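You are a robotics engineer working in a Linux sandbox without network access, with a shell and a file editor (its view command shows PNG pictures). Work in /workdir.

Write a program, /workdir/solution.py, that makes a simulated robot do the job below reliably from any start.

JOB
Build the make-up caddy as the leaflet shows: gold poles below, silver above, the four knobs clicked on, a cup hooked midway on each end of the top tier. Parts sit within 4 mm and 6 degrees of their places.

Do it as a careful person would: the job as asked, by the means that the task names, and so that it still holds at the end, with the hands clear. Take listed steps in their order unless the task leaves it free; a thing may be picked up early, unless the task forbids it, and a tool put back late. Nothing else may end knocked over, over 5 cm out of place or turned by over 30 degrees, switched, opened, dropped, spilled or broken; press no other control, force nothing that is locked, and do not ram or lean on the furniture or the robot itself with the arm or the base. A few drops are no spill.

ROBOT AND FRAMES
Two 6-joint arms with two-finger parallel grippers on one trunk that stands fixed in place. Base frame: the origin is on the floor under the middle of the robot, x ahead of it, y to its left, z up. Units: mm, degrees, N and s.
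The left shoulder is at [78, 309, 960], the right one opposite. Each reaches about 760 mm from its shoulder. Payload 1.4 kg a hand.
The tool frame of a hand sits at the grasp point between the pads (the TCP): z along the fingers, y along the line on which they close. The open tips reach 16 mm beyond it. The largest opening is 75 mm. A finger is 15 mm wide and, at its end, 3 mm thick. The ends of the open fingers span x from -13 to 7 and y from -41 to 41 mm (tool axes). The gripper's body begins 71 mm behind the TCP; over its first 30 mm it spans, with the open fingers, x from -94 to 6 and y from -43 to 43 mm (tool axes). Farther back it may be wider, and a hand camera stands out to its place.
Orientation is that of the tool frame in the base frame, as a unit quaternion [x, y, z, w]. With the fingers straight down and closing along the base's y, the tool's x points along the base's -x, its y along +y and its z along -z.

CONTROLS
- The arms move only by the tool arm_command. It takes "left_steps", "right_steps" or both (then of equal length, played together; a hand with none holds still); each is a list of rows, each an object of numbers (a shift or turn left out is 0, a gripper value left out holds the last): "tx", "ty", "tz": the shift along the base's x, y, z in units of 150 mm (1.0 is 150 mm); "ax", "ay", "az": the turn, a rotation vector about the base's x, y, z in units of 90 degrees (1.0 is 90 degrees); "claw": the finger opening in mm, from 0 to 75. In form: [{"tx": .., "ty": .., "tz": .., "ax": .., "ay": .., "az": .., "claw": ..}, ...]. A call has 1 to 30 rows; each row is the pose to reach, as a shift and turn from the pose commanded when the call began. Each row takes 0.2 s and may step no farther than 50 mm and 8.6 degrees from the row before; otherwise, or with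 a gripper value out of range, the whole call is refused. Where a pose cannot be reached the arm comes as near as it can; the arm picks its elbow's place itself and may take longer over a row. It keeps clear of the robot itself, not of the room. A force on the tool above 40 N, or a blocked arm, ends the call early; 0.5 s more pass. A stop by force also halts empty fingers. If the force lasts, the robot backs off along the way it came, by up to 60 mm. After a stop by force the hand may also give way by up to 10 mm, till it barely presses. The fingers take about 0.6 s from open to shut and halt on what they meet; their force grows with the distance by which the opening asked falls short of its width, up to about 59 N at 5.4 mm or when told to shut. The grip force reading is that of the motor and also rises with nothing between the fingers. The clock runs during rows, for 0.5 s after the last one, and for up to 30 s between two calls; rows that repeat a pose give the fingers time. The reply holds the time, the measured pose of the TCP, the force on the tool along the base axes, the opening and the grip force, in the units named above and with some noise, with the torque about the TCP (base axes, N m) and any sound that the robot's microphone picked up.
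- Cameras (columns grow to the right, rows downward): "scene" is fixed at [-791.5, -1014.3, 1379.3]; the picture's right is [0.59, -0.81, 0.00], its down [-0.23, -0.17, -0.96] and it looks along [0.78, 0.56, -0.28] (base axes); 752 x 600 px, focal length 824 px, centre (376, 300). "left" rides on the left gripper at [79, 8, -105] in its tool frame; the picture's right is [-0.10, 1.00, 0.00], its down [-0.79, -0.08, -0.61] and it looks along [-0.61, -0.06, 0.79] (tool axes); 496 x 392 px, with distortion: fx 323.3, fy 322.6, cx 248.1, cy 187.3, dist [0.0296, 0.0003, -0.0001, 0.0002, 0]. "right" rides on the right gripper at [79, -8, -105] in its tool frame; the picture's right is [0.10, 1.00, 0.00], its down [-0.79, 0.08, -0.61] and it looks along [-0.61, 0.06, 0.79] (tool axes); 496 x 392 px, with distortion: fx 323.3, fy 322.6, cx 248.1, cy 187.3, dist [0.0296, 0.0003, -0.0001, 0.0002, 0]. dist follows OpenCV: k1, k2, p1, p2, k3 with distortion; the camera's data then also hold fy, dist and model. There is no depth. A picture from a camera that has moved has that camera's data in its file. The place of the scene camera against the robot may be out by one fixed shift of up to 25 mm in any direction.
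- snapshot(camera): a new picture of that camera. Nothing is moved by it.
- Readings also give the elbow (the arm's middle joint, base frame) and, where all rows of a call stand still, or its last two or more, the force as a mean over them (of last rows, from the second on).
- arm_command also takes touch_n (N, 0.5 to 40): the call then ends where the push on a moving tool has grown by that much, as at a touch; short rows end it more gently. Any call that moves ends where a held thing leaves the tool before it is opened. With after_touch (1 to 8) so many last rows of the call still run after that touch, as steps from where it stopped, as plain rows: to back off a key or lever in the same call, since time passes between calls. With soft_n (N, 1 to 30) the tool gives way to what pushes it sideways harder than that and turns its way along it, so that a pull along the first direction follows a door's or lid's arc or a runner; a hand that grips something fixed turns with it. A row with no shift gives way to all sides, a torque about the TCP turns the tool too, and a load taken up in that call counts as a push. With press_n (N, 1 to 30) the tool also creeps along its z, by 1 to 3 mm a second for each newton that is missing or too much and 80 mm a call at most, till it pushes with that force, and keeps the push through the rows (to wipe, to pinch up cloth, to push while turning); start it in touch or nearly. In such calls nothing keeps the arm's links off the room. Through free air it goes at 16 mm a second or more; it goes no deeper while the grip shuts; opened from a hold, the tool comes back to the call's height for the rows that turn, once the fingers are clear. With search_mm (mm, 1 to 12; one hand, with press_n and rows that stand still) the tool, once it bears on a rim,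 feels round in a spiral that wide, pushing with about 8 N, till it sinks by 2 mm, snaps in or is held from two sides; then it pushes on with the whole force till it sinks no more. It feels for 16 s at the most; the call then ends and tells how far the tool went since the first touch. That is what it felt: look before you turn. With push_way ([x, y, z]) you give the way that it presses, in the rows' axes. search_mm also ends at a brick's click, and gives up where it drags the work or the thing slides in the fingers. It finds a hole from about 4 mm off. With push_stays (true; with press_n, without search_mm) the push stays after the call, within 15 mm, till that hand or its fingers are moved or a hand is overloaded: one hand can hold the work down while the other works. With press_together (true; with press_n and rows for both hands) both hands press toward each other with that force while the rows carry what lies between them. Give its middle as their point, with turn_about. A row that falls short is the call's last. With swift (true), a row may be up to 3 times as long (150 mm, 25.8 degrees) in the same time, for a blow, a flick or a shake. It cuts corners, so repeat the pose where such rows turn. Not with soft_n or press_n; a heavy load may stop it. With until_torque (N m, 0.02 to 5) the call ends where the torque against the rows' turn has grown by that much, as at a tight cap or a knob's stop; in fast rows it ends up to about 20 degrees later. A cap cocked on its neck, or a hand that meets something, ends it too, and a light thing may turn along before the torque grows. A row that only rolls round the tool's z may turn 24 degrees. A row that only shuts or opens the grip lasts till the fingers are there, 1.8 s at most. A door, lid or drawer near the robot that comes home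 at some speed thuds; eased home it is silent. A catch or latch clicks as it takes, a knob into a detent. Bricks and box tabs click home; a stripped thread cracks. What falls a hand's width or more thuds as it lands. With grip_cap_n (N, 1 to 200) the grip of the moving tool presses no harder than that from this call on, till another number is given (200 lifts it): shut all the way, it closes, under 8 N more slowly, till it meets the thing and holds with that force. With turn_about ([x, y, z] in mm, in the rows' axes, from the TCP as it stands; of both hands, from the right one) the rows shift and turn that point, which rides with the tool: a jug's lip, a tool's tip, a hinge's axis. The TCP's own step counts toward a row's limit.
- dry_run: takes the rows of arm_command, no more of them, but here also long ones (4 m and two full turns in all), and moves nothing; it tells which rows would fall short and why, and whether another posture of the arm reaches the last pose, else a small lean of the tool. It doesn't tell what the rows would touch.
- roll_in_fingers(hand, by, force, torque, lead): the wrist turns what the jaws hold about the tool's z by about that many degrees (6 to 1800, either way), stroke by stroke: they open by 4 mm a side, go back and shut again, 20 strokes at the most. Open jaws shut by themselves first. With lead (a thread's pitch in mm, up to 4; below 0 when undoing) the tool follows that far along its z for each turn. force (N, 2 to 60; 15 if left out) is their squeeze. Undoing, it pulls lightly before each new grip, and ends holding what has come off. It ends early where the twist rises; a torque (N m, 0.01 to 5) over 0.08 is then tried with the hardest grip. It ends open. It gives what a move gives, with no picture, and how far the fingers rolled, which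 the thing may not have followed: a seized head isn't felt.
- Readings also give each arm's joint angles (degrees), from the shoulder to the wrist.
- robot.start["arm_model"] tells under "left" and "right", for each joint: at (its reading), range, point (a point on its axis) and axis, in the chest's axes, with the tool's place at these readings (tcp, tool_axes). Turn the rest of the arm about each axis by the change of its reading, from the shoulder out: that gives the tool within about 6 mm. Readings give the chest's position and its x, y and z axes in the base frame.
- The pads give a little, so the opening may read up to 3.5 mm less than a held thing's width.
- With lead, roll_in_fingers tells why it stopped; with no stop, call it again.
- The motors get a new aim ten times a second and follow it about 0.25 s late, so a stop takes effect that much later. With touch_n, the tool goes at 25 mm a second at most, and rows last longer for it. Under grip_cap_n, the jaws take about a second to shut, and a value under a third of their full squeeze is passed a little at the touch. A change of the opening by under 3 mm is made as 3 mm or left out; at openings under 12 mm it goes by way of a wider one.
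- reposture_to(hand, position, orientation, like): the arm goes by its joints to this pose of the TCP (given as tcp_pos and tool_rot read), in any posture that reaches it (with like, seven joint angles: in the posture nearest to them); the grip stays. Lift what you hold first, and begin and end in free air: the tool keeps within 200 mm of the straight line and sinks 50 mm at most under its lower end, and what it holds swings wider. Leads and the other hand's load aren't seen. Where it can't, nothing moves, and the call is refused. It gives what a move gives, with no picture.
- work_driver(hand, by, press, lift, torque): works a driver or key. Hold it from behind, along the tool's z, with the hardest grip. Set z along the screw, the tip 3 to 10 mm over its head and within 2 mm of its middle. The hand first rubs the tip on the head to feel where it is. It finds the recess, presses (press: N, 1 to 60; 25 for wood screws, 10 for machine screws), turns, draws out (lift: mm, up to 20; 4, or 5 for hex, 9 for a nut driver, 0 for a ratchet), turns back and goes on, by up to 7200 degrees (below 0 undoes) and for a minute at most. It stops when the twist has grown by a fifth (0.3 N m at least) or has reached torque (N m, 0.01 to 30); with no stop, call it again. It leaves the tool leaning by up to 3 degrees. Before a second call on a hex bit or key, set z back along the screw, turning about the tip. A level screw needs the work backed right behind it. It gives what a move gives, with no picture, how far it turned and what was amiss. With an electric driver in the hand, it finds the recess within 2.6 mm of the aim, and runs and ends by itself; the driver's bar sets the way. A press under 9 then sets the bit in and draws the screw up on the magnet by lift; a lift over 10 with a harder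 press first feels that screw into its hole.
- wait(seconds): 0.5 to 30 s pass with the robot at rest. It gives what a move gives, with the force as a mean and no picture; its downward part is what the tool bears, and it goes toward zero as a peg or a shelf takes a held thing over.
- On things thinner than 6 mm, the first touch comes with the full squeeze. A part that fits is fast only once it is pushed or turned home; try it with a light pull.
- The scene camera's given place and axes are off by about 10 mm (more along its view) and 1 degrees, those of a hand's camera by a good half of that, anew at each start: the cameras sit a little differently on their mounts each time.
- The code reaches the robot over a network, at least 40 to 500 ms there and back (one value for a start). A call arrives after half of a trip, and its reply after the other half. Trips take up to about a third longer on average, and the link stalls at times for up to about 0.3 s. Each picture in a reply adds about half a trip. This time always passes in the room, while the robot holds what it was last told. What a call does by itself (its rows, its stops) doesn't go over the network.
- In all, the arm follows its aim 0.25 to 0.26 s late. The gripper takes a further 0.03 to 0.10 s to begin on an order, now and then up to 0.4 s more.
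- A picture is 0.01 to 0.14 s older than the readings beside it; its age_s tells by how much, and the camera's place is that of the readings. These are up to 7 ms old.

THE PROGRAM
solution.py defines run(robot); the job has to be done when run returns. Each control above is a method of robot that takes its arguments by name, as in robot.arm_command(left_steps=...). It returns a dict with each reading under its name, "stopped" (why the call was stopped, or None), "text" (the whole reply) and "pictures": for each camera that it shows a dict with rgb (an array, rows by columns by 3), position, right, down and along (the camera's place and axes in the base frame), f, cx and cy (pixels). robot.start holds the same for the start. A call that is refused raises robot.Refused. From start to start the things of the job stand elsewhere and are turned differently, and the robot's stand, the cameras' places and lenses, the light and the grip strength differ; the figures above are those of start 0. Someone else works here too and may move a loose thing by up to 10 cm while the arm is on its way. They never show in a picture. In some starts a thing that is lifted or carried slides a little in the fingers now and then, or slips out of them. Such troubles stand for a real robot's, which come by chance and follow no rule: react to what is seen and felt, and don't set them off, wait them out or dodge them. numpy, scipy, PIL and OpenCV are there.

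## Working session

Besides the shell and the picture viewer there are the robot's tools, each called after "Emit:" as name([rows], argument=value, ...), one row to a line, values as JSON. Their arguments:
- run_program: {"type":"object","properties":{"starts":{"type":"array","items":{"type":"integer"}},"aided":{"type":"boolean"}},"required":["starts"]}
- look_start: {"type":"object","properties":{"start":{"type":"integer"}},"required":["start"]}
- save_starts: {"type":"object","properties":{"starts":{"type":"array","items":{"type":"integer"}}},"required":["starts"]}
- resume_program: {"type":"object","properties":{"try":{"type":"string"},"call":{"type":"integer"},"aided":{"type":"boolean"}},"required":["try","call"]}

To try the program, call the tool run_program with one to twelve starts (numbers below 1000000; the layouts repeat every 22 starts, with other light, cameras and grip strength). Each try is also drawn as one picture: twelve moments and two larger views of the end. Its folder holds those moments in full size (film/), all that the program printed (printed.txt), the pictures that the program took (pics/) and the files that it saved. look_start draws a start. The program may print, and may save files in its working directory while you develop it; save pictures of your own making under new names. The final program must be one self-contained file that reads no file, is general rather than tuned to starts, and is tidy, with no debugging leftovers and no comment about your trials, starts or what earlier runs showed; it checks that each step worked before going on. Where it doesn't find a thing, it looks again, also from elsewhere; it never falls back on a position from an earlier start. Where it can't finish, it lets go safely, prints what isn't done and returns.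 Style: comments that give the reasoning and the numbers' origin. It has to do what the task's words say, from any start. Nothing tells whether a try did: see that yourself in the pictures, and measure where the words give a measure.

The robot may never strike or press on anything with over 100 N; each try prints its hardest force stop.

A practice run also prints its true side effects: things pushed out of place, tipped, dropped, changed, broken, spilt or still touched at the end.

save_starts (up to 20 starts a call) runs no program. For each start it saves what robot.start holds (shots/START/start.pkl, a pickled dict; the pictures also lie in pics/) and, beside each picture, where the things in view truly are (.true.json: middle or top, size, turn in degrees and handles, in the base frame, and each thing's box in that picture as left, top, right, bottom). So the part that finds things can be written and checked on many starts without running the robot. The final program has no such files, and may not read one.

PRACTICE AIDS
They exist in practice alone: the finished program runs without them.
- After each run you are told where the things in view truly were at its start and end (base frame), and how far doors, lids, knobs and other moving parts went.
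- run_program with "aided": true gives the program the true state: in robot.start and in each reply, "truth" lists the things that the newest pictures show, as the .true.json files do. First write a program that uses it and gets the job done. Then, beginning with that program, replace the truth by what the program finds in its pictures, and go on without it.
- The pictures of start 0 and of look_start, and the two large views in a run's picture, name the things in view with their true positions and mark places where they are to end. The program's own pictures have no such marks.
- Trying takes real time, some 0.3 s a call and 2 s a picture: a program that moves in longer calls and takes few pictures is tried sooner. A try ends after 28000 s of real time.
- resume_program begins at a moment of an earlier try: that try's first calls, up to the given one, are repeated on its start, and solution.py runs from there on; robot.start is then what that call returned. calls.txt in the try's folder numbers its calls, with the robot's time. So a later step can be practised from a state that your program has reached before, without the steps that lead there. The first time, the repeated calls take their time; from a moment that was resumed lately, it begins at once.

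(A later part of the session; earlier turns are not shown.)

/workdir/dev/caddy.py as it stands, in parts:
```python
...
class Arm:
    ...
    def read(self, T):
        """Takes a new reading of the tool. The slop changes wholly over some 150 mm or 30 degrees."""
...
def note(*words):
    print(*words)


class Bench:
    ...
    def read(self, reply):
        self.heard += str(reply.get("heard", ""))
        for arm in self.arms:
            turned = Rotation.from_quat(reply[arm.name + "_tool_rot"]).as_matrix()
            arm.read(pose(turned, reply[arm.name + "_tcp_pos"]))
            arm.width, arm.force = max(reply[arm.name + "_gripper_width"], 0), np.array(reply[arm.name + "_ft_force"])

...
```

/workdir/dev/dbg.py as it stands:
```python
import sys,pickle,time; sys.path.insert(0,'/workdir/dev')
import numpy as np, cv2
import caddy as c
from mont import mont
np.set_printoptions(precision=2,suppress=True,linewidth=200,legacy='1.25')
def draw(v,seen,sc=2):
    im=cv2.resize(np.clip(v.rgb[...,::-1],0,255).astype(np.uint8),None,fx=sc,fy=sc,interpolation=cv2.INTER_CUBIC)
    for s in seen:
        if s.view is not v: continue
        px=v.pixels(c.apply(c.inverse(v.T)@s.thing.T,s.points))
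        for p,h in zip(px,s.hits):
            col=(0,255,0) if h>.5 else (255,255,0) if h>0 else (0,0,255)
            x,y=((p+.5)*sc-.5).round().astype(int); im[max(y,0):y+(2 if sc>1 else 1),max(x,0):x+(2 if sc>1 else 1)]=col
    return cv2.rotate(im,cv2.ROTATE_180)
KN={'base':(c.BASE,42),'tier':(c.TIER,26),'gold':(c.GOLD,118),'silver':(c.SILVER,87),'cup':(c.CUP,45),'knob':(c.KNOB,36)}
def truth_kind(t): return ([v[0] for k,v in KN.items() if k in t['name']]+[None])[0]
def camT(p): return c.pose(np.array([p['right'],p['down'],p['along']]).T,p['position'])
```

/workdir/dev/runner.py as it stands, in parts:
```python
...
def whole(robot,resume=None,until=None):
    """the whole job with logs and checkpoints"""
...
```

```bash
cd /workdir; sed -n 271,500p dev/src/90_job.py; cat dev/runner.py dev/fake.py dev/build.py dev/ed.py
```

```text
        """The fits hold a part more exactly than a picture can tell; only a cup has play."""
        carrier = self.filled[place.carrier]
        thing.put(carrier, *((thing.T, 1, 1.5) if place.kind is CUP else (self.goal(place), 0.4, 0.4)))
        thing.seated, self.filled[place.name] = True, thing

    # ---------------------------------------------------------------------------------- planning

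    def resting_spots(self, thing, space, count=90):
        """Free places on the mat, the roomiest of many random ones. A tier may hang over the edge."""
        kind, rest = thing.kind, resting_poses(thing.kind)[thing.kind in (GOLD, SILVER)]
        x, y, yaw = (RANDOM.uniform(-limit, limit, 2000) for limit in (MAT_X, MAT_Y, 180))
        spots = self.mat.T @ shift(x, y) @ turn(Z, yaw) @ rest
        spots = spots[spots[:, X, 3] < 580 + kind.shape.radius]
        points = apply(spots, kind.skin[::len(kind.skin) // 100])
        spare = 35 if kind is TIER else -3
        on_mat = (abs(apply(inverse(self.mat.T), points)[..., :2]) < [MAT_X + spare, MAT_Y + spare]).all((1, 2))
        room = space.distance(points[on_mat], 15.0).min(1) + 15
        for tray in self.known:         # a flat part could lie inside a tray without being near its skin
            if tray.kind in (BASE, TIER) and tray is not thing:
                room[box_distance(spots[on_mat, :3, 3], tray.T, (TRAY_X, TRAY_Y, 50)) < 0] = 0
        return spots[on_mat][np.argsort(-np.minimum(room, 25 if kind is TIER else 40), kind="stable")[:min(count, (room > 12).sum())]]

    def stopover(self, thing, goal):
        """The best move that puts a thing down somewhere, to be taken anew."""
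        space = self.space(without=thing)
        later = space if thing is self.base else space.plus(self.caddy_cloud())
        spots = self.resting_spots(thing, later)
        if not len(spots):
            return Move(np.inf, thing, None, None, None, None)
        return detour(self.arms, ways_to_hold(self.arms, thing, space, self.whim, True), thing, goal, spots, space,
                      later if thing.kind in (KNOB, CUP) else space)

    def put_aside(self, move):
        note(" detour", move.cost, move.arm and move.arm.name, move.arm and move.goal[:3, 3])
        if move.cost == np.inf:
            raise Trouble(f"no grasp brings the {move.thing.kind.name} to its place")
        self.pick(move)
        self.set_down(move)

    def fetch(self, things, goal, afresh):
        """Picks up the handiest of the things in a grasp that reaches the goal, if need be after stopovers.
        One that is in a hand already goes first; `afresh` has it put down and taken anew."""
        for thing in things:
            if thing.parent in self.arms:
                things = [thing]
                if afresh:
                    self.put_aside(self.stopover(thing, goal))
        for _ in range(4):
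            moves = []
            for thing in things:
                space = self.space(without=thing)
                moves.append(direct_move(ways_to_hold(self.arms, thing, space, self.whim), thing, goal, space))
            move = min(moves, key=lambda m: (m.cost, norm(m.thing.middle - goal[:3, 3])))
            note(" direct", [m.cost for m in moves], move.arm.name)
            stop = self.stopover(move.thing, goal) if move.cost > 6 else move      # 6: within mm of a limit
            if move.cost < stop.cost + 1:
                self.pick(move)
                return move
            self.put_aside(stop)
            things = [move.thing]
        raise Trouble(f"no grasp brings the {things[0].kind.name} to its place")

    def choose_site(self):
        """Where the caddy is to stand: across the robot's front, near enough for both arms, its feet
        on the mat, clear of poles, pegs and tiers, and with few small parts to clear away."""
        x, y = grid(np.arange(-100, 100, 5), np.arange(-60, 61, 5))
        sites = self.mat.T @ shift(x, y) @ turn(Z, -90)
        costs = abs(sites[:, X, 3] - 430) / 40 + abs(sites[:, Y, 3]) / 40
        feet = np.array([[x, y, 4] for x, y in CORNERS])
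        for thing in self.known[1:]:
            points = apply(inverse(sites), apply(thing.T, thing.kind.skin[::len(thing.kind.skin) // 40 + 1]))
            if thing.kind is PEG:
                costs += 20 * (norm(points[:, :, None] - feet).min((1, 2)) < 14)
            elif thing is not self.base and thing.parent not in self.arms:
                gap = norm(np.maximum(abs(points[..., :2]) - [TRAY_X, TRAY_Y], 0)).min(1)
                costs += 0.4 * (gap < 40) if thing.kind in (KNOB, CUP) else 20 * (gap < 8) + np.exp(-gap / 15)
        self.site = sites[costs.argmin()]
        note("site", self.site[:3, 3], costs.min())

    def tidy(self):
        """Takes away the small parts that lie on the site, and those that the caddy would put out of reach."""
        caddy = self.caddy_cloud()
        for thing in sorted(self.loose(CUP, KNOB), key=lambda thing: thing.parent not in self.arms):
            ways = ways_to_hold(self.arms, thing, self.space(without=thing).plus(caddy))
            cost = min(costs.min() for _, _, costs, _, _ in ways)
            under = not self.filled and box_distance(thing.middle, self.site, (TRAY_X, TRAY_Y, 50)) < 15 + thing.kind.shape.radius
            note("prepare", thing.kind.name, thing.middle, under, cost)
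            if under or cost > 4 or thing.parent in self.arms:
                goals = [self.site @ pose_in_caddy(place) for place in PLACES.values() if place.kind is thing.kind]
                move = self.stopover(thing, min(goals, key=lambda T: norm(T[:3, 3] - thing.middle)))
                if under or move.cost < np.inf:
                    self.put_aside(move)

    def fill(self, place):
        note("==", place.name)
        if not self.loose(place.kind):
            self.search(None)
        if not self.loose(place.kind):
            raise Trouble(f"no {place.kind.name} is to be found")
        if not any(thing.parent in self.arms for thing in self.loose(place.kind)):
            if place.kind is BASE:
                self.choose_site()
            if place.name in TIDY_BEFORE and self.failures[place.name] < TRIES / 2:
                self.tidy()
        move = self.fetch(self.loose(place.kind), self.goal(place), self.failures[place.name] % 3 == 2)
        if place.kind is not BASE:
            return self.insert(move, place)
        self.set_down(move)
        off = miss(self.base, self.site)
        if norm(off[:3]) > 12 or norm(off[3:5]) > 2:
            raise Trouble("the base does not stand right")
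        self.base.put(self.mat, nearest_likeness(BASE, self.base.T, self.site), (1, 1, 0.3), (0.2, 0.2, 0.5))
        self.filled[place.name] = self.base

    # -------------------------------------------------------------------------- checks and rescue

    def refind_caddy(self, views, area):
        """A caddy that has been shifted is found again by its topmost tray."""
        tray = [thing for thing in self.filled.values() if thing.kind in (BASE, TIER)][-1]
        if self.settle(views, [tray])[tray] < DOUBTFUL - 0.15:
            rest = [thing for thing in self.known if not thing.rides_on(self.base)]
            for T in itertools.islice(self.find(tray.kind, views, area, tray.T[Z, 3], 2, rest), 1):
                x, y, _, _, _, yaw = step_between(tray.T, nearest_likeness(tray.kind, T, tray.T))
                self.base.put(self.mat, stepped(self.base.T, np.array([x, y, 0, 0, 0, yaw])), (3, 3, 0.5), (0.3, 0.3, 2))
                if len(self.filled) == 1:
                    self.filled.clear()

    def review(self, views, things):
        """Makes sure of the things. What is gone becomes missing, and what sits badly becomes loose again."""
        top = max((PLACES[name].step for name in self.filled), default=0)
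        for thing in things:
            thing.loosen(*((1, 1.5) if thing.seated else (0.5, 0.5)))
        places = {thing: PLACES[name] for name, thing in self.filled.items()}
        for thing, merit in self.settle(views, things).items():
            place = places.get(thing)
            note("  review", thing.kind.name, merit, place and miss(thing, self.goal(place)))
            if place and place.step == top and (merit < GONE or place.kind is CUP and not self.sits(thing, place)):
                thing.seated, place = False, None
                del self.filled[places[thing].name]
            if merit < GONE and not place:
                self.lose(thing)

    def search(self, around):
        """Looks round a place where something was amiss, and all over the table if parts are still missing."""
        count, area = len(self.belief.guesses), self.ground(20, around, 170)
        things = [thing for thing in self.parts if thing in self.known and thing.parent not in self.arms
                  and (around is None or norm((thing.middle - around)[:2]) < 130 + thing.kind.shape.radius)]
        spots = np.concatenate([self.ground(35, around, 170)] + [thing.middle + 15 * BALL[:2] for thing in things])
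        views = self.tour(spots, 12 if around is None else 6, (260, 420))
        if self.filled and self.base in things:
            self.refind_caddy(views, area)
        self.review(views, things)
        for thing in self.missing():        # it may have dropped back where it came from, or into a place
            poses = [self.goal(place) for place in PLACES.values() if place.kind is thing.kind
                     and place.carrier in self.filled and place.name not in self.filled]
            for T in poses + [self.picked_at.get(thing, thing.T)]:
                merit, T = best_match(views, thing.kind, [T], self.known, spread(3, 4))
                if merit > 0.5 and thing not in self.known:
                    self.found(thing, T, views)
        self.find_missing(views, area)
        self.belief.forget_from(count)
        self.suspect = None
        if self.missing() and around is not None:
            self.search(None)

    def recover(self):
        """After trouble: the hands come up, and what is in doubt is looked at."""
        for arm in self.arms:
            if arm.way_up is not None:
                if not self.held_by(arm):
                    self.grip(arm, arm.opening)
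                self.rise(arm)
        if self.suspect is not None:
            self.search(self.suspect)

    def inspect(self):
        """Looks at the caddy from all round."""
        count, things = len(self.belief.guesses), list(self.filled.values())
        spots = np.concatenate([thing.middle + 10 * BALL[:2] for thing in things if thing.kind not in (BASE, TIER)])
        self.allow_nudge()
        self.review(self.tour(spots, 4, (230, 330)), things)
        self.belief.forget_from(count)

    def next_place(self):
        """The first open place of the leaflet's current step that has not been given up."""
        places = [place for place in PLACES.values() if place.name not in self.filled]
        return next((place for place in places if place.step == places[0].step and self.failures[place.name] < TRIES), None)

    def attempt(self, name, action):
        self.whim = 0.02 + 0.4 * self.failures[name]
        try:
            self.recover()
            action()
        except (Trouble, self.robot.Refused) as trouble:
            print(f"{name}: {trouble}")
            note("TROUBLE", name, trouble)
            self.failures[name] += 1

    def build(self):
        self.survey()
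        for _ in range(3):
            while place := self.next_place():
                self.attempt(place.name, lambda: self.next_place() is place and self.fill(place))
            if len(self.filled) > 1:
                self.attempt("inspection", self.inspect)
            if not self.next_place():
                break

    def finish(self):
        """Puts down what a hand still holds and takes the hands clear."""
        for arm in self.arms:
            for _ in range(2):
                if thing := self.held_by(arm):
                    self.attempt("letting go", lambda: self.put_aside(self.stopover(thing, thing.T)))
        self.suspect = None
        for arm in self.arms:
            self.attempt("leaving", lambda: self.travel(arm, self.homes[arm]))


def run(robot):
    builder = Builder(robot)
    try:
        builder.build()
    except (Trouble, robot.Refused) as trouble:
        print(trouble)
    builder.finish()
    undone = [name for name in PLACES if name not in builder.filled]
    print("Not done: " + ", ".join(undone) if undone else "The caddy is built.")
"""dev runner: logs, overlays, checkpoints"""
import os; os.environ['OMP_NUM_THREADS']='1'; os.environ['OPENBLAS_NUM_THREADS']='1'
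import sys,pickle,time,traceback,shutil,importlib.util
import numpy as np, cv2
cv2.setNumThreads(1)
sys.path.insert(0,'/workdir/dev')
import caddy as c
from dbg import draw,mont,truth_kind
def fmt(w):
    if isinstance(w,(float,np.floating)): return '%.2f'%w
    if isinstance(w,np.ndarray): return '['+' '.join('%.1f'%x for x in w.ravel())+']'
    if isinstance(w,(list,tuple)): return '('+' '.join(fmt(x) for x in w)+')'
    return str(w)
class Proxy:
    def __init__(s,robot,calls=0):
        s.r=robot; s.start=robot.start; s.Refused=robot.Refused; s.calls=calls; s.t=robot.start.get('time_s',0); s.truth=None; s.cl=open('calls.log','w',buffering=1); s.last=robot.start
    def __getattr__(s,name):
        def f(**k):
            r=getattr(s.r,name)(**k); s.calls+=1; s.t=r.get('time_s',s.t); s.truth=r.get('truth',s.truth)
            if name!='snapshot':
                s.last=r; h='left' if 'left_steps' in k or k.get('hand')=='left' else 'right'; rows=k.get(h+'_steps',[{}])
                print(s.calls,s.t,name,h,len(rows),fmt(np.array([rows[-1].get(a,0)*(150 if a[0]=='t' else 90) for a in('tx','ty','tz','ax','ay','az')])),rows[-1].get('claw',''),{a:b for a,b in k.items() if 'steps' not in a} or '',r.get(h+'_tcp_pos'),'F',r.get(h+'_ft_force'),'w',r.get(h+'_gripper_width'),r.get(h+'_grasp_force'),r.get('stopped') or '',[l for l in r['text'].split('\n') if 'sound' in l.lower() or 'heard' in l.lower()] or '',file=s.cl)
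                if r.get('stopped') or any('sound' in a for a in r): print(r['text'][:1500],file=open('stops.log','a'))
            return r
        return f
KINDS={k.name:k for k in vars(c).values() if isinstance(k,c.Kind)}
class P(pickle.Pickler):
    def persistent_id(s,o):
        if isinstance(o,c.Kind): return o.name
        if isinstance(o,Proxy): return 'robot'
class U(pickle.Unpickler):
    def persistent_load(s,n): return s.robot if n=='robot' else KINDS[n]
def load(path,robot=None):
    u=U(open(path,'rb')); u.robot=robot; return u.load()
def setup(robot,resume=None):
    calls=int(resume.split('_')[-1][:-4]) if resume else 0
    R=Proxy(robot,calls); log=open('log.txt','w',buffering=1); os.makedirs('ov',exist_ok=True); os.makedirs('ck',exist_ok=True)
    c.note=lambda *w: print('%d %.0f'%(R.calls,R.t),*map(fmt,w),file=log)
    shutil.copy('/workdir/dev/caddy.py','caddy_used.py')
    fit=c.fit
    def fit2(belief,views,things,wanted,*a,**k):
        seen=fit(belief,views,things,wanted,*a,**k)
        if belief is b.belief and 0<len(views)<=3:
            cv2.imwrite('ov/%04d.jpg'%R.calls,mont([draw(v,seen,2) for v in views],len(views)),[1,88])
        return seen
    c.fit=fit2
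    b=load(resume,R) if resume else c.Builder(R)
    return b,R
def checkpoint(b,R,name):
    P(open('ck/%s_%d.pkl'%(name.replace(' ',''),R.calls),'wb')).dump(b)
def tshort(t): return '%s %s y%d t%d'%(t['name'].split()[-1] if 'pole' not in t['name'] else t['name'].split()[1],fmt(np.array(t['centre'])).replace('.0',''),t.get('yaw',0),t.get('tilt',0))
def whole(robot,resume=None,until=None):
    """the whole job with logs and checkpoints"""
    b,R=setup(robot,resume); rec=open('rec.pkl','wb'); B=c.Builder; attempt,settle,survey=B.attempt,B.settle,B.survey
    def settle2(s,views,things):
        m=settle(s,views,things)
        pickle.dump(dict(call=R.calls,t=R.t,truth=R.truth,known=[(x.kind.name,x.T,x.parent in s.arms) for x in s.known],merits=[(x.kind.name,v) for x,v in m.items()],arms=[(a.T,a.reading,a.offsets) for a in s.arms]),rec); rec.flush()
        return m
    def attempt2(s,name,action):
        n=sum(s.failures.values()); attempt(s,name,action)
        R.snapshot(camera='scene')
        if R.truth: print(R.calls,name,'|',' | '.join(tshort(t) for t in R.truth),file=open('truth.log','a'))
        c.note('done',name,'cpu',time.process_time()); checkpoint(s,R,name)
        if until==name and n==sum(s.failures.values()): raise KeyboardInterrupt
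    def survey2(s):
        if not resume: survey(s); checkpoint(s,R,'survey')
    B.attempt,B.settle,B.survey=attempt2,settle2,survey2
    c.print=lambda *w:None
    try:
        b.build(); b.finish()
    except KeyboardInterrupt: pass
    except Exception: c.note(traceback.format_exc()); print(traceback.format_exc()[-300:])
    print('filled',len(b.filled),dict(b.failures),'t %.0f'%R.t)
"""kinematic stand-in for planning tests: no pictures, things stay as believed"""
from runner import *
from caddy import *
import caddy
class Fake:
    Refused=ValueError
    def __init__(s):
        s.T={h:shift(270,440*d,985)@DOWN for h,d in SIDES.items()}; s.w={h:75 for h in SIDES}; s.t=0; s.n=0; s.start=s.reply(); s.gw=0
    def reply(s):
        r=dict(stopped=None,text='',time_s=s.t)
        for h,T in s.T.items(): r.update({h+'_tcp_pos':T[:3,3],h+'_tool_rot':Rotation.from_matrix(T[:3,:3]).as_quat(),h+'_gripper_width':s.w[h],h+'_ft_force':[0,0,0]})
        return r
    def arm_command(s,left_steps=None,right_steps=None,**k):
        for h,rows in (('left',left_steps),('right',right_steps)):
            if rows:
                assert len(rows)<=30
                T0=P0=s.T[h]
                for r in rows:
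                    T=stepped(T0,np.array([r[a] for a in('tx','ty','tz','ax','ay','az')])*[150,150,150,90,90,90]); d=step_between(P0,T); P0=T
                    assert norm(d[:3])<=50 and norm(d[3:])<=8.6,d
                    s.w[h]=r.get('claw',s.w[h]) or s.gw
                s.T[h]=T; s.t+=.9+.2*len(rows); s.n+=1
        return s.reply()
LAY=pickle.load(open('/workdir/tmp/layouts.pkl','rb'))
def truth_pose(t):
    k=truth_kind(t); x,y,z=t['centre']
    floor=754 if z-{BASE:21,TIER:13,CUP:22,KNOB:10}.get(k,0)>749 else 745
    if k is KNOB: return k,shift(x,y,floor)@turn(Z,t['yaw']-90)@resting_poses(k)[0]
    if k is CUP: return k,shift(x,y,floor)@turn(Z,t['yaw']+90)@resting_poses(k)[-1 if t['tilt']>60 else 0]
    return k,shift(x,y,754)@turn(Z,t['yaw'])
def builder(n,mod=None):
    F=Fake(); b=Builder(F); L=LAY[int(n)%100]; b.floor=745; rng=np.random.default_rng(int(n))
    g=np.array([t['centre'][:2] for t in L if 'gold' in t['name']]); s=np.array([t['centre'][:2] for t in L if 'silver' in t['name']])
    m=[t for t in L if 'board' in t['name']]
    if m: yaw=(m[0]['yaw']+180)%180-90; b.mat.guess.T=shift(*m[0]['centre'][:2],754)@turn(Z,yaw)@shift(-5)
    else: d=g.mean(0)-s.mean(0); b.mat.guess.T=shift(*(g.mean(0)+s.mean(0))/2,754)@turn(Z,np.degrees(np.arctan2(-d[0],d[1])))@shift(115)
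    for t in L:
        if truth_kind(t) in(BASE,TIER,CUP,KNOB) and (int(n)<100 or truth_kind(t) in (BASE,TIER)):
            k,T=truth_pose(t); p=next(p for p in b.missing() if p.kind is k); p.put(b.mat,T,0,0); b.known.append(p)
    for p in b.missing():
        for _ in range(3000):
            T=b.mat.T@shift(rng.uniform(-165,165),rng.uniform(-370,370))@turn(Z,rng.uniform(0,360))@resting_poses(p.kind)[0]; pts=apply(T,p.kind.skin[::10])
            if b.space().distance(pts,0.).min()>14 and all(cv2.pointPolygonTest(cv2.convexHull(apply(o.T,o.kind.shape.points)[:,:2].astype(np.float32)),tuple(T[:2,3]),False)<0 for o in b.known[1:]): break
        p.put(b.mat,T,0,0); b.known.append(p)
    for a in b.arms: a.lens=View(dict(rgb=np.zeros((392,496,3),np.float32),f=323.3,fy=322.6,cx=248.1,cy=187.3,dist=[.03]),np.float32(1),[a.mount],[x for l,x in arm_blocks(a.side,75) if l==6])
    b.look=b.view=lambda *a:None; b.settle=lambda v,t:{x:1 for x in t}; b.survey=b.inspect=lambda:None
    def search(a): b.suspect=None
    b.search=search
    def push(arm,place,tool,height): b.servo(arm,tool(0),0); b.heard='snap'; return True
    b.push_home=push
    def pick(m,p=b.pick): F.gw=m.grasp.width; p(m)
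    b.pick=pick
    return b,F
if __name__=='__main__':
  v='-v' in sys.argv
  for n in [a for a in sys.argv[1:] if a!='-v']:
    b,F=builder(n); print('#',n,b.mat.T[:2,3].round(),end=' '); t0=time.process_time(); rec=[]
    def note(*w):
        rec.append(w)
        if v and w[0].strip() in('site','prepare','direct','detour','==','watch'): print(*map(fmt,w),end='\n' if w[0] in('site','  watch') else ' ')
    caddy.note=note
    b.build(); b.finish()
    print('site',b.site[:2,3].round(),'filled',len(b.filled),'fail',dict(b.failures),'detours',sum(w[0]==' detour' for w in rec),'worst direct',fmt(sorted([min(w[1]) for w in rec if w[0]==' direct' and min(w[1])<99])[-3:]),'watch',fmt(sorted(w[1] for w in rec if w[0]=='  watch')[:3]),'time %.0f cpu %.0f'%(F.t,time.process_time()-t0),flush=True)
import glob,sys
s='\n\n'.join(open(f).read().rstrip('\n')+'\n' for f in sorted(glob.glob('/workdir/dev/src/*.py')))
open('/workdir/dev/caddy.py','w').write(s)
if 'final' in sys.argv: open('/workdir/solution.py','w').write(s)
def sub(p,*pairs):
    p='/workdir/dev/src/'+p; s=open(p).read()
    for a,b in zip(pairs[::2],pairs[1::2]):
        assert a in s,(p,a); s=s.replace(a,b)
    open(p,'w').write(s)
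def between(p,a,b,new):
    p='/workdir/dev/src/'+p; s=open(p).read(); i=s.index(a); j=s.index(b,i+1) if b else len(s)
    open(p,'w').write(s[:i]+new+s[j:])
```

```bash
cd /workdir; python3 - <<'E'
s=open('dev/runner.py').read()
s=s.replace("def whole(robot,resume=None,until=None):","def whole(robot,resume=None,until=None,max_t=2400,max_cpu=700,max_fail=12,max_stops=2):")
s=s.replace("    B.attempt,B.settle,B.survey=attempt2,settle2,survey2\n","""    B.attempt,B.settle,B.survey=attempt2,settle2,survey2
    t0=R.t; note=c.note
    def note2(*w):
        note(*w)
        if R.t-t0>max_t or time.process_time()>max_cpu or sum(b.failures.values())>max_fail or R.stops>=max_stops: note('LIMIT'); print('limit'); c.note=note; raise KeyboardInterrupt
    c.note=note2
""")
s=s.replace("s.truth=None; s.cl","s.truth=None; s.stops=0; s.cl")
s=s.replace("                if r.get('stopped') or any(","                s.stops+=bool(r.get('stopped'))\n                if r.get('stopped') or any(")
open('dev/runner.py','w').write(s)
E
for n in 1 2 3 8 11 12 16 18; do echo "## $n"; grep -h TROUBLE runs/011_start$n/log.txt | head -14 | cut -c1-150; done
```

```text
## 1
121 231 TROUBLE gold pole 1 the knob has moved
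133 246 TROUBLE gold pole 1 the grip missed the knob
638 860 TROUBLE silver pole 4 the silver pole does not go home
810 1071 TROUBLE knob 2 the knob is not where it was
830 1141 TROUBLE knob 2 the knob has shifted in the fingers
978 1398 TROUBLE knob 3 the knob does not go home
1011 1445 TROUBLE knob 3 the knob is not where it was
1192 1768 TROUBLE cup 1 the cup does not go home
## 2
361 483 TROUBLE silver pole 2 the hand does not get down to the silver pole
727 1034 TROUBLE knob 4 the knob has moved
## 3
76 165 TROUBLE base the knob has shifted in the fingers
77 165 TROUBLE base no grasp brings the knob to its place
78 165 TROUBLE base no grasp brings the knob to its place
79 165 TROUBLE base no grasp brings the knob to its place
533 686 TROUBLE knob 1 no grasp brings the knob to its place
534 686 TROUBLE knob 1 no grasp brings the knob to its place
535 686 TROUBLE knob 1 no grasp brings the knob to its place
536 686 TROUBLE knob 1 no grasp brings the knob to its place
537 686 TROUBLE knob 1 no grasp brings the knob to its place
538 686 TROUBLE knob 1 no grasp brings the knob to its place
539 686 TROUBLE knob 1 no grasp brings the knob to its place
540 686 TROUBLE knob 1 no grasp brings the knob to its place
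541 686 TROUBLE knob 2 no grasp brings the knob to its place
542 686 TROUBLE knob 2 no grasp brings the knob to its place
## 8
175 208 TROUBLE gold pole 1 the gold pole does not go home
685 743 TROUBLE knob 1 the knob does not go home
853 907 TROUBLE knob 3 the knob has shifted in the fingers
875 936 TROUBLE knob 3 the knob has shifted in the fingers
954 1024 TROUBLE knob 4 the knob has shifted in the fingers
981 1053 TROUBLE knob 4 the knob has shifted in the fingers
## 11
46 102 TROUBLE base the knob has moved
63 129 TROUBLE base the knob has shifted in the fingers
642 1053 TROUBLE knob 3 the knob has shifted in the fingers
727 1211 TROUBLE knob 4 the knob has shifted in the fingers
## 12
563 796 TROUBLE knob 2 the knob has shifted in the fingers
642 918 TROUBLE knob 3 the knob has shifted in the fingers
645 931 TROUBLE knob 3 the knob slipped out of the right hand
## 16
617 799 TROUBLE knob 1 the knob does not go home
690 890 TROUBLE knob 1 the right arm was stopped: stopped in row 6 (right hand): the arm was blocked; the commanded pose is now the measured one
731 1023 TROUBLE knob 1 the knob slipped out of the right hand
802 1188 TROUBLE knob 1 the knob slipped out of the right hand
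865 1355 TROUBLE knob 1 the knob has shifted in the fingers
1003 1519 TROUBLE knob 2 the knob does not go home
1030 1542 TROUBLE knob 2 the knob has shifted in the fingers
1036 1554 TROUBLE knob 2 the knob slipped out of the right hand
1099 1689 TROUBLE knob 2 the knob has shifted in the fingers
1243 1945 TROUBLE knob 4 no knob is to be found
1268 1989 TROUBLE knob 4 no knob is to be found
1308 2121 TROUBLE knob 4 no knob is to be found
1333 2164 TROUBLE knob 4 no knob is to be found
1366 2287 TROUBLE knob 4 no knob is to be found
## 18
171 236 TROUBLE gold pole 1 the gold pole does not go home
346 502 TROUBLE gold pole 3 the gold pole does not go home
723 990 TROUBLE knob 1 the knob has shifted in the fingers
807 1115 TROUBLE knob 2 the knob has shifted in the fingers
852 1168 TROUBLE knob 2 the knob has shifted in the fingers
909 1249 TROUBLE knob 3 the left arm was stopped: stopped in row 12 (left hand): the force on the tool passed its limit at 43 N (the readings are from
912 1253 TROUBLE knob 3 the left arm was stopped: stopped in row 9 (left hand): the force on the tool passed its limit at 43 N (the readings are from 
915 1257 TROUBLE knob 3 the left arm was stopped: stopped in row 9 (left hand): the force on the tool passed its limit at 43 N (the readings are from 
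921 1266 TROUBLE knob 3 no free way for the left arm
1004 1563 TROUBLE knob 1 the knob is not where it was
1008 1576 TROUBLE knob 1 the right arm was stopped: stopped in row 5 (right hand): the force on the tool passed its limit at 45 N (the readings are fr
1017 1591 TROUBLE knob 1 the right arm was stopped: stopped in row 5 (right hand): the force on the tool passed its limit at 47 N (the readings are fr
1127 1962 TROUBLE knob 1 the right arm was stopped: stopped in row 6 (right hand): the force on the tool passed its limit at 46 N (the readings are fr
1176 2145 TROUBLE silver pole 1 the right arm was stopped: stopped in row 12 (right hand): the force on the tool passed its limit at 40 N (the reading
```

```bash
cd /workdir; grep -v merit runs/011_start1/log.txt | awk '$1>=1130' | cut -c1-190 | head -90; tail -4 runs/011_start1/truth.log | cut -c1-700
```

```text
1130 1710   push [1.2 -0.7 -2.7 -0.3 -0.3 0.0] 959.79 [-0.1 -0.7 0.0] 3.29 
1131 1711   push [0.4 -0.9 -2.3 -0.7 -0.4 -0.1] 957.49 [-0.6 -1.0 2.5] 5.93 
1132 1712   push [0.4 -1.7 -0.5 -1.0 -0.4 -0.4] 957.08 [-1.8 -0.8 4.6] 10.45 
1133 1714   eased [-1.2 1.3 10.2 -0.7 0.2 -0.2] [-0.5 -1.3 -1.6] False 
1136 1715     look ((cup 0.80) (tier 0.68))
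1136 1715   hover [1.0 -0.1 -2.6 -0.3 5.6 0.1]
1140 1718     look ((cup 0.81) (tier 0.69))
1140 1718   gap 12 [-0.3 2.7 25.1 0.3 0.0 0.2] [-0.5 0.1 -0.3 0.2 -0.0 0.0]
1144 1721     look ((cup 0.80) (tier 0.80))
1144 1721   gap 3 [0.5 2.0 15.3 -0.2 0.1 -0.2] [-0.7 -0.1 -0.4 -0.4 0.1 -0.0]
1147 1726   push [-1.7 -1.1 -3.3 0.1 -0.0 0.1] 964.53 [1.9 0.1 0.3] 1.63 
1148 1727   push [-0.5 0.0 -4.6 0.1 0.1 0.3] 959.92 [-1.5 0.1 0.2] 2.00 
1149 1728   push [0.8 -1.5 -1.8 -0.7 -0.1 -0.1] 958.12 [-0.4 0.8 5.0] 5.18 
1150 1729   eased [0.3 1.2 8.6 -0.4 0.0 -0.0] [-0.4 0.6 -0.7] False 
1153 1731     look ((cup 0.81) (tier 0.85))
1153 1731   hover [0.9 0.1 -2.7 -0.3 5.5 -0.2]
1157 1735     look ((cup 0.82) (tier 0.77))
1157 1735   gap 12 [1.1 2.8 25.8 0.6 0.1 0.4] [-0.4 0.5 0.1 0.2 -0.0 0.3]
1161 1738     look ((cup 0.77) (tier 0.85))
1161 1738   gap 3 [-0.2 2.3 13.7 -0.1 0.1 -0.0] [-1.7 -0.8 -0.7 -0.3 -0.0 -0.1]
1165 1741     look ((cup 0.79) (tier 0.75))
1165 1741   gap 3 [0.3 2.2 16.3 0.4 0.0 -0.2] [-0.9 -1.0 -0.4 0.4 -0.2 -0.2]
1169 1744     look ((cup 0.77) (tier 0.83))
1169 1744   gap 3 [-0.7 2.3 15.6 0.4 -0.4 -0.2] [-1.4 -0.9 -1.0 0.4 -0.0 -0.2]
1172 1748   push [0.1 -0.4 -4.2 -0.1 -0.2 -0.0] 962.31 [-0.2 -0.1 -0.9] 0.81 
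1173 1749   push [-0.7 -0.4 -3.5 -0.3 -0.1 0.0] 958.83 [1.0 0.5 0.9] 2.28 
1174 1750   push [0.1 -1.4 -1.2 -0.8 -0.2 -0.3] 957.64 [-1.4 0.9 3.0] 6.05 
1175 1752   push [-0.1 -2.1 -0.4 -1.7 -0.1 -0.3] 957.30 [1.3 0.5 4.9] 10.61 
1176 1753   eased [-1.2 -0.5 10.9 -0.9 0.4 -0.1] [-2.3 -0.4 0.1] False 
1179 1754     look ((cup 0.90) (tier 0.73))
1179 1754   hover [-0.1 -0.1 -2.2 -0.3 7.1 -0.0]
1181 1754     look ((cup 0.89) (tier 0.76))
1181 1754   gap 12 [-1.8 -0.1 27.7 0.1 0.2 -0.2] [0.1 -0.1 0.1 0.1 -0.0 -0.1]
1185 1759     look ((cup 0.78) (tier 0.86))
1185 1759   gap 3 [-2.3 0.0 17.6 0.1 0.0 -0.0] [-0.7 -0.4 -0.2 -0.1 0.0 0.1]
1188 1763   push [-1.0 0.0 -4.9 0.0 0.0 0.1] 961.86 [1.2 1.8 0.3] 0.09 
1189 1764   push [-0.4 0.0 -3.3 -0.3 -0.0 0.2] 958.58 [-1.6 -0.9 -0.4] 1.77 
1190 1765   push [0.7 -2.6 -1.1 -1.2 -0.2 -0.6] 957.50 [-1.8 -0.6 4.4] 5.67 
1191 1766   eased [-0.8 0.6 9.0 -0.5 0.4 -0.4] [1.6 0.6 -0.4] False 
1192 1768 TROUBLE cup 1 the cup does not go home
1193 1768 done cup 1 cpu 470.48
1194 1769 == cup 1
1194 1769  direct (0.73) left
1194 1769   watch -0.01 250 [-187.0 -70.0 112.8]
1196 1774     refit tier 0.20 0.76
1196 1774     look ((tier 0.76))
1199 1777     refit tier 0.46 0.66
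1199 1777     look ((cup 0.51) (tier 0.66))
1199 1777   hover [-0.5 -0.0 -0.0 0.1 -1.0 -0.1]
1203 1787     refit tier 0.25 0.77
1203 1787     look ((cup 0.56) (tier 0.77))
1203 1787   gap 12 [0.9 13.6 15.5 2.9 0.5 2.9] [-6.8 10.9 -1.4 0.0 0.2 1.3]
1207 1796     look ((cup 0.59) (tier 0.83))
1207 1796   gap 3 [-0.6 1.6 16.0 0.2 -0.1 -0.0] [-1.2 -0.7 -0.9 -0.1 -0.0 0.0]
1211 1803     look ((cup 0.60) (tier 0.79))
1211 1803   gap 3 [-2.1 1.0 15.2 -0.1 0.4 -0.1] [-1.3 -1.0 -0.6 -0.2 -0.0 -0.1]
1215 1806     look ((cup 0.61) (tier 0.82))
1215 1806   gap 3 [-1.9 0.8 15.2 -0.2 -0.1 -0.3] [-1.6 -0.5 -0.5 0.0 0.0 0.0]
1218 1810   push [-1.1 -0.1 -4.8 0.2 0.2 0.0] 962.17 [-1.5 0.3 -0.5] 0.18 
1219 1812   push [0.6 0.2 -3.3 -0.0 -0.3 0.0] 958.83 [-0.4 -1.4 0.1] 1.81 
1220 1813   push [0.3 -1.8 -2.8 -0.4 -0.2 -0.2] 956.05 [-0.4 -0.5 2.6] 3.99 
1221 1814   push [-0.2 -2.5 -0.5 -1.5 -0.3 -0.3] 955.54 [0.5 0.9 6.4] 8.37 
1222 1815   eased [-0.4 -0.3 9.5 -0.4 0.1 -0.2] [-0.4 -0.6 -1.3] False 
1225 1817     look ((cup 0.74) (tier 0.79))
1225 1817   hover [-0.2 -0.4 -1.7 -0.5 -4.9 -0.3]
1229 1820     look ((cup 0.66) (tier 0.85))
1229 1820   gap 12 [-0.7 3.7 25.6 0.2 0.1 0.2] [-0.2 0.7 -0.1 -0.1 -0.1 0.2]
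1232 1822     look ((cup 0.55) (tier 0.85))
1232 1822   gap 3 [-0.6 2.2 16.5 0.2 -0.3 -0.1] [-1.1 -0.3 -0.0 -0.0 -0.1 -0.1]
1236 1830     look ((cup 0.58) (tier 0.84))
1236 1830   gap 3 [0.3 0.7 17.5 0.1 -0.0 -0.0] [-0.9 -0.6 -0.8 0.2 -0.1 -0.0]
1240 1838     look ((cup 0.62) (tier 0.85))
1240 1838   gap 3 [-2.5 1.2 14.3 0.1 0.4 -0.0] [-1.1 -0.7 -1.0 -0.0 0.0 -0.1]
1243 1842   push [0.3 0.1 -4.8 -0.2 -0.1 -0.1] 961.30 [0.9 -0.7 -0.3] 0.20 
1244 1844   push [-0.7 -0.6 -2.9 -0.0 -0.0 -0.2] 958.41 [0.3 -0.6 1.2] 2.30 
1245 1845   push [-0.9 -0.1 -3.9 -0.2 -0.0 -0.3] 954.51 [0.2 -0.4 -0.1] 3.41 
1246 1846   push [0.8 -0.2 -4.8 -0.2 -0.1 0.2] 949.73 [0.0 0.0 0.1] 3.55 
1247 1847   push [1.5 -1.4 -1.3 -0.9 -0.3 -0.1] 948.44 [-0.7 1.4 2.9] 7.21 
1248 1848   push [0.9 -2.7 -1.0 -1.4 -0.5 -0.3] 947.48 [0.1 1.8 5.6] 11.13 
1249 1849   eased [0.5 -0.8 3.2 -0.7 0.1 -0.3] [-1.0 -0.3 -0.8] True 
1253 1852     look ((cup 0.83))
1253 1852   seated [-0.1 -2.0 -0.9 -4.1 0.4 0.8] 
1254 1852 done cup 1 cpu 503.91
1254 1852 == cup 2
1254 1852  direct (0.33) right
1257 1863     look ((cup 0.65))
1257 1863   pick cup [-0.3 -1.1 -0.2 0.1 0.1 0.0]
1259 1865     refit cup 0.56 0.82
1259 1865     look ((cup 0.82))
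1259 1865   pick cup [3.1 0.4 -1.5 -1.1 -0.2 -0.7]
1309 cup 2 | base [425 -16 775] y-91 t0 | tier [426 -16 877] y89 t0 | tier [426 -17 955] y-91 t0 | gold [475 71 833] y-59 t0 | silver [472 -106 919] y-91 t0 | gold [379 72 833] y-103 t0 | gold [376 -104 833] y-80 t0 | silver [379 72 919] y-106 t0 | gold [472 -106 833] y-125 t0 | silver [376 -104 919] y-34 t0 | cup [428 96 948] y179 t3 | cup [409 -130 948] y-1 t3 | knob [472 -106 973] y126 t0 | knob [476 71 973] y-179 t0 | knob [376 -104 973] y-175 t0 | knob [379 72 973] y-165 t0
1320 inspection | base [425 -16 775] y-91 t0 | tier [426 -16 877] y89 t0 | tier [426 -17 955] y-91 t0 | gold [475 71 833] y-59 t0 | silver [472 -106 919] y-91 t0 | gold [379 72 833] y-103 t0 | gold [376 -104 833] y-80 t0 | silver [379 72 919] y-106 t0 | gold [472 -106 833] y-125 t0 | silver [376 -104 919] y-34 t0 | cup [428 96 948] y179 t3 | cup [409 -130 948] y-1 t3 | knob [472 -106 973] y126 t0 | knob [476 71 973] y-179 t0 | knob [376 -104 973] y-175 t0 | knob [379 72 973] y-165 t0
1322 leaving | base [425 -16 775] y-91 t0 | tier [426 -16 877] y89 t0 | tier [426 -17 955] y-91 t0 | gold [475 71 833] y-59 t0 | silver [472 -106 919] y-91 t0 | gold [379 72 833] y-103 t0 | gold [376 -104 833] y-80 t0 | silver [379 72 919] y-106 t0 | gold [472 -106 833] y-125 t0 | silver [376 -104 919] y-34 t0 | cup [428 96 948] y179 t3 | cup [409 -130 948] y-1 t3 | knob [472 -106 973] y126 t0 | knob [476 71 973] y-179 t0 | knob [376 -104 973] y-175 t0 | knob [379 72 973] y-165 t0
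1324 leaving | base [425 -16 775] y-91 t0 | tier [426 -16 877] y89 t0 | tier [426 -17 955] y-91 t0 | gold [475 71 833] y-59 t0 | silver [472 -106 919] y-91 t0 | gold [379 72 833] y-103 t0 | gold [376 -104 833] y-80 t0 | silver [379 72 919] y-106 t0 | gold [472 -106 833] y-125 t0 | silver [376 -104 919] y-34 t0 | cup [428 96 948] y179 t3 | cup [409 -130 948] y-1 t3 | knob [472 -106 973] y126 t0 | knob [476 71 973] y-179 t0 | knob [376 -104 973] y-175 t0 | knob [379 72 973] y-165 t0
```

```bash
cd /workdir; awk '$1>=1254' runs/011_start1/log.txt | grep -v "merit" | cut -c1-170; ls runs/011_start1/ov | tail -32 | tr '\n' ' '; cat dev/dbg.py dev/mont.py
```

```text
1254 1852 done cup 1 cpu 503.91
1254 1852 == cup 2
1254 1852  direct (0.33) right
1257 1863     look ((cup 0.65))
1257 1863   pick cup [-0.3 -1.1 -0.2 0.1 0.1 0.0]
1259 1865     refit cup 0.56 0.82
1259 1865     look ((cup 0.82))
1259 1865   pick cup [3.1 0.4 -1.5 -1.1 -0.2 -0.7]
1262 1869   at [-0.7 -0.1 -0.8 -0.2 0.2 0.3] [0.6 -0.8 -1.2]
1263 1870   width 2.00 2.00
1265 1872     look ((cup 0.88))
1265 1872   held [0.5 0.2 -0.0 0.8 1.0 0.4] 2.00
1265 1872   watch 0.04 223 [-30.2 220.5 124.7]
1268 1878     refit tier 0.58 0.72
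1268 1878     look ((tier 0.72))
1271 1883     look ((cup 0.67) (tier 0.60))
1271 1883   hover [0.4 0.2 -0.5 0.9 2.0 0.5]
1275 1887     look ((cup 0.55) (tier 0.57))
1275 1887   gap 12 [-0.6 -2.4 26.4 -0.0 0.3 -0.3] [-0.5 -0.1 0.2 0.1 0.1 0.0]
1279 1902     look ((cup 0.57) (tier 0.68))
1279 1902   gap 3 [2.9 -1.1 18.0 0.5 -0.6 0.1] [0.3 -0.3 -0.1 -0.1 0.0 0.0]
1282 1912   push [2.5 1.9 -1.5 0.6 -0.7 0.1] 975.12 [-1.4 -1.5 4.9] 3.60 
1283 1913   push [4.7 2.5 -0.9 0.9 -1.3 0.0] 974.27 [-1.5 -1.3 9.0] 7.79 
1284 1914   eased [0.2 -1.9 18.1 0.1 0.1 -0.1] [0.8 1.1 1.0] False 
1288 1917     refit tier 0.57 0.76
1288 1917     look ((cup 0.71) (tier 0.76))
1288 1917   hover [-0.1 0.5 0.4 0.9 2.3 -0.2]
1291 1923     look ((cup 0.71) (tier 0.68))
1291 1923   gap 12 [-0.2 -2.1 26.5 0.2 -0.5 0.0] [0.1 -0.5 -0.1 -0.0 -0.3 -0.1]
1295 1927     look ((cup 0.67) (tier 0.66))
1295 1927   gap 3 [-0.3 -3.0 16.7 -0.1 -0.0 -0.1] [-0.4 -0.2 0.3 -0.0 -0.1 0.0]
1298 1931   push [0.5 -1.5 -3.0 -0.1 0.1 -0.1] 981.58 [-0.5 0.8 -0.2] 2.02 
1299 1932   push [1.4 1.0 -4.7 0.1 -0.2 0.1] 976.82 [-0.4 0.0 1.3] 2.36 
1300 1933   push [0.0 1.2 -5.7 -0.0 -0.2 0.1] 971.14 [0.6 0.1 0.6] 1.65 
1301 1935   push [-1.3 -1.0 -5.5 0.2 -0.2 0.2] 965.61 [0.6 1.0 -0.3] 1.16 
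1302 1936   push [2.1 1.4 -1.8 0.4 -0.1 -0.1] 963.87 [-1.8 -0.2 2.9] 4.42 
1303 1937   push [4.0 3.0 -0.8 0.8 -1.2 -0.1] 963.20 [-2.0 -1.0 9.6] 8.76 
1304 1938   eased [2.0 0.8 0.9 0.2 -0.2 -0.0] [0.2 0.4 -0.2] True 
1308 1941     look ((cup 0.71))
1308 1941   seated [0.7 2.6 -2.9 2.0 -0.0 1.9] 
1309 1941 done cup 2 cpu 535.91
1319 1966   review base 0.71 [-7.9 2.2 0.2 0.0 1.8 0.6]
1319 1966   review gold pole 0.20 [1.6 0.2 -0.6 0.5 -1.8 -0.0]
1319 1966   review gold pole 0.22 [0.9 1.0 0.1 1.3 -1.1 -0.0]
1319 1966   review gold pole 0.38 [1.7 -0.8 0.0 0.1 -1.7 -0.0]
1319 1966   review gold pole 0.40 [2.2 -0.4 -0.3 -0.5 -1.7 0.0]
1319 1966   review tier 0.96 [-0.4 0.3 -1.0 -0.3 -1.2 -0.1]
1319 1966   review silver pole 0.69 [0.3 -0.6 -0.2 -0.4 0.2 0.0]
1319 1966   review silver pole 0.72 [0.4 0.1 0.3 0.4 -0.3 -0.0]
1319 1966   review silver pole 0.89 [0.1 -0.8 -0.6 -0.0 -0.4 0.0]
1319 1966   review silver pole 0.86 [0.3 -0.5 0.2 0.0 -0.8 0.0]
1319 1966   review tier 0.85 [-0.6 -1.0 0.1 0.1 0.4 0.0]
1319 1966   review knob 0.81 [0.1 0.1 0.3 0.7 -0.1 -0.0]
1319 1966   review knob 0.84 [0.7 0.8 0.1 0.4 -0.4 -0.0]
1319 1966   review knob 0.88 [0.4 0.5 -0.2 1.0 -1.5 -0.0]
1319 1966   review knob 0.73 [0.0 -0.4 -0.9 -0.2 0.2 0.0]
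1319 1966   review cup 0.72 [0.6 -1.1 -0.8 -3.1 -0.3 -0.1]
1319 1966   review cup 0.29 [-1.4 1.9 -1.5 3.1 1.3 2.6]
1320 1966 done inspection cpu 643.40
1322 2000 done leaving cpu 643.46
1324 2004 done leaving cpu 643.53
1144.jpg 1153.jpg 1157.jpg 1161.jpg 1165.jpg 1169.jpg 1179.jpg 1181.jpg 1185.jpg 1196.jpg 1199.jpg 1203.jpg 1207.jpg 1211.jpg 1215.jpg 1225.jpg 1229.jpg 1232.jpg 1236.jpg 1240.jpg 1253.jpg 1257.jpg 1259.jpg 1265.jpg 1268.jpg 1271.jpg 1275.jpg 1279.jpg 1288.jpg 1291.jpg 1295.jpg 1308.jpg import sys,pickle,time; sys.path.insert(0,'/workdir/dev')
import numpy as np, cv2
import caddy as c
from mont import mont
np.set_printoptions(precision=2,suppress=True,linewidth=200,legacy='1.25')
def draw(v,seen,sc=2):
    im=cv2.resize(np.clip(v.rgb[...,::-1],0,255).astype(np.uint8),None,fx=sc,fy=sc,interpolation=cv2.INTER_CUBIC)
    for s in seen:
        if s.view is not v: continue
        px=v.pixels(c.apply(c.inverse(v.T)@s.thing.T,s.points))
        for p,h in zip(px,s.hits):
            col=(0,255,0) if h>.5 else (255,255,0) if h>0 else (0,0,255)
            x,y=((p+.5)*sc-.5).round().astype(int); im[max(y,0):y+(2 if sc>1 else 1),max(x,0):x+(2 if sc>1 else 1)]=col
    return cv2.rotate(im,cv2.ROTATE_180)
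KN={'base':(c.BASE,42),'tier':(c.TIER,26),'gold':(c.GOLD,118),'silver':(c.SILVER,87),'cup':(c.CUP,45),'knob':(c.KNOB,36)}
def truth_kind(t): return ([v[0] for k,v in KN.items() if k in t['name']]+[None])[0]
def camT(p): return c.pose(np.array([p['right'],p['down'],p['along']]).T,p['position'])
import sys,cv2,numpy as np,glob
def mont(ims,cols=3,scale=1.0,labels=None):
    ims=[cv2.resize(i,None,fx=scale,fy=scale,interpolation=cv2.INTER_CUBIC) if scale!=1 else i.copy() for i in ims]
    h=max(i.shape[0] for i in ims); w=max(i.shape[1] for i in ims)
    out=np.zeros((h*((len(ims)+cols-1)//cols),w*cols,3),np.uint8)
    for k,i in enumerate(ims):
        if labels: cv2.putText(i,str(labels[k]),(3,14),0,0.5,(0,255,255),1)
        out[k//cols*h:k//cols*h+i.shape[0],k%cols*w:k%cols*w+i.shape[1]]=i
    return out
if __name__=='__main__':
    fs=sys.argv[3:]
    ims=[cv2.imread(f) for f in fs]
    ims=[cv2.rotate(i,cv2.ROTATE_180) if i.shape[0]==392 else i for i in ims]
    cv2.imwrite('/workdir/tmp/m.png',mont(ims,int(sys.argv[1]),float(sys.argv[2]),[f.split('/')[-1][:-4] for f in fs]))
```

```bash
cd /workdir/runs/011_start1/ov; python3 /workdir/dev/mont.py 1 0.8 1295.jpg 1308.jpg 1185.jpg
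```

```text
(no output)
```

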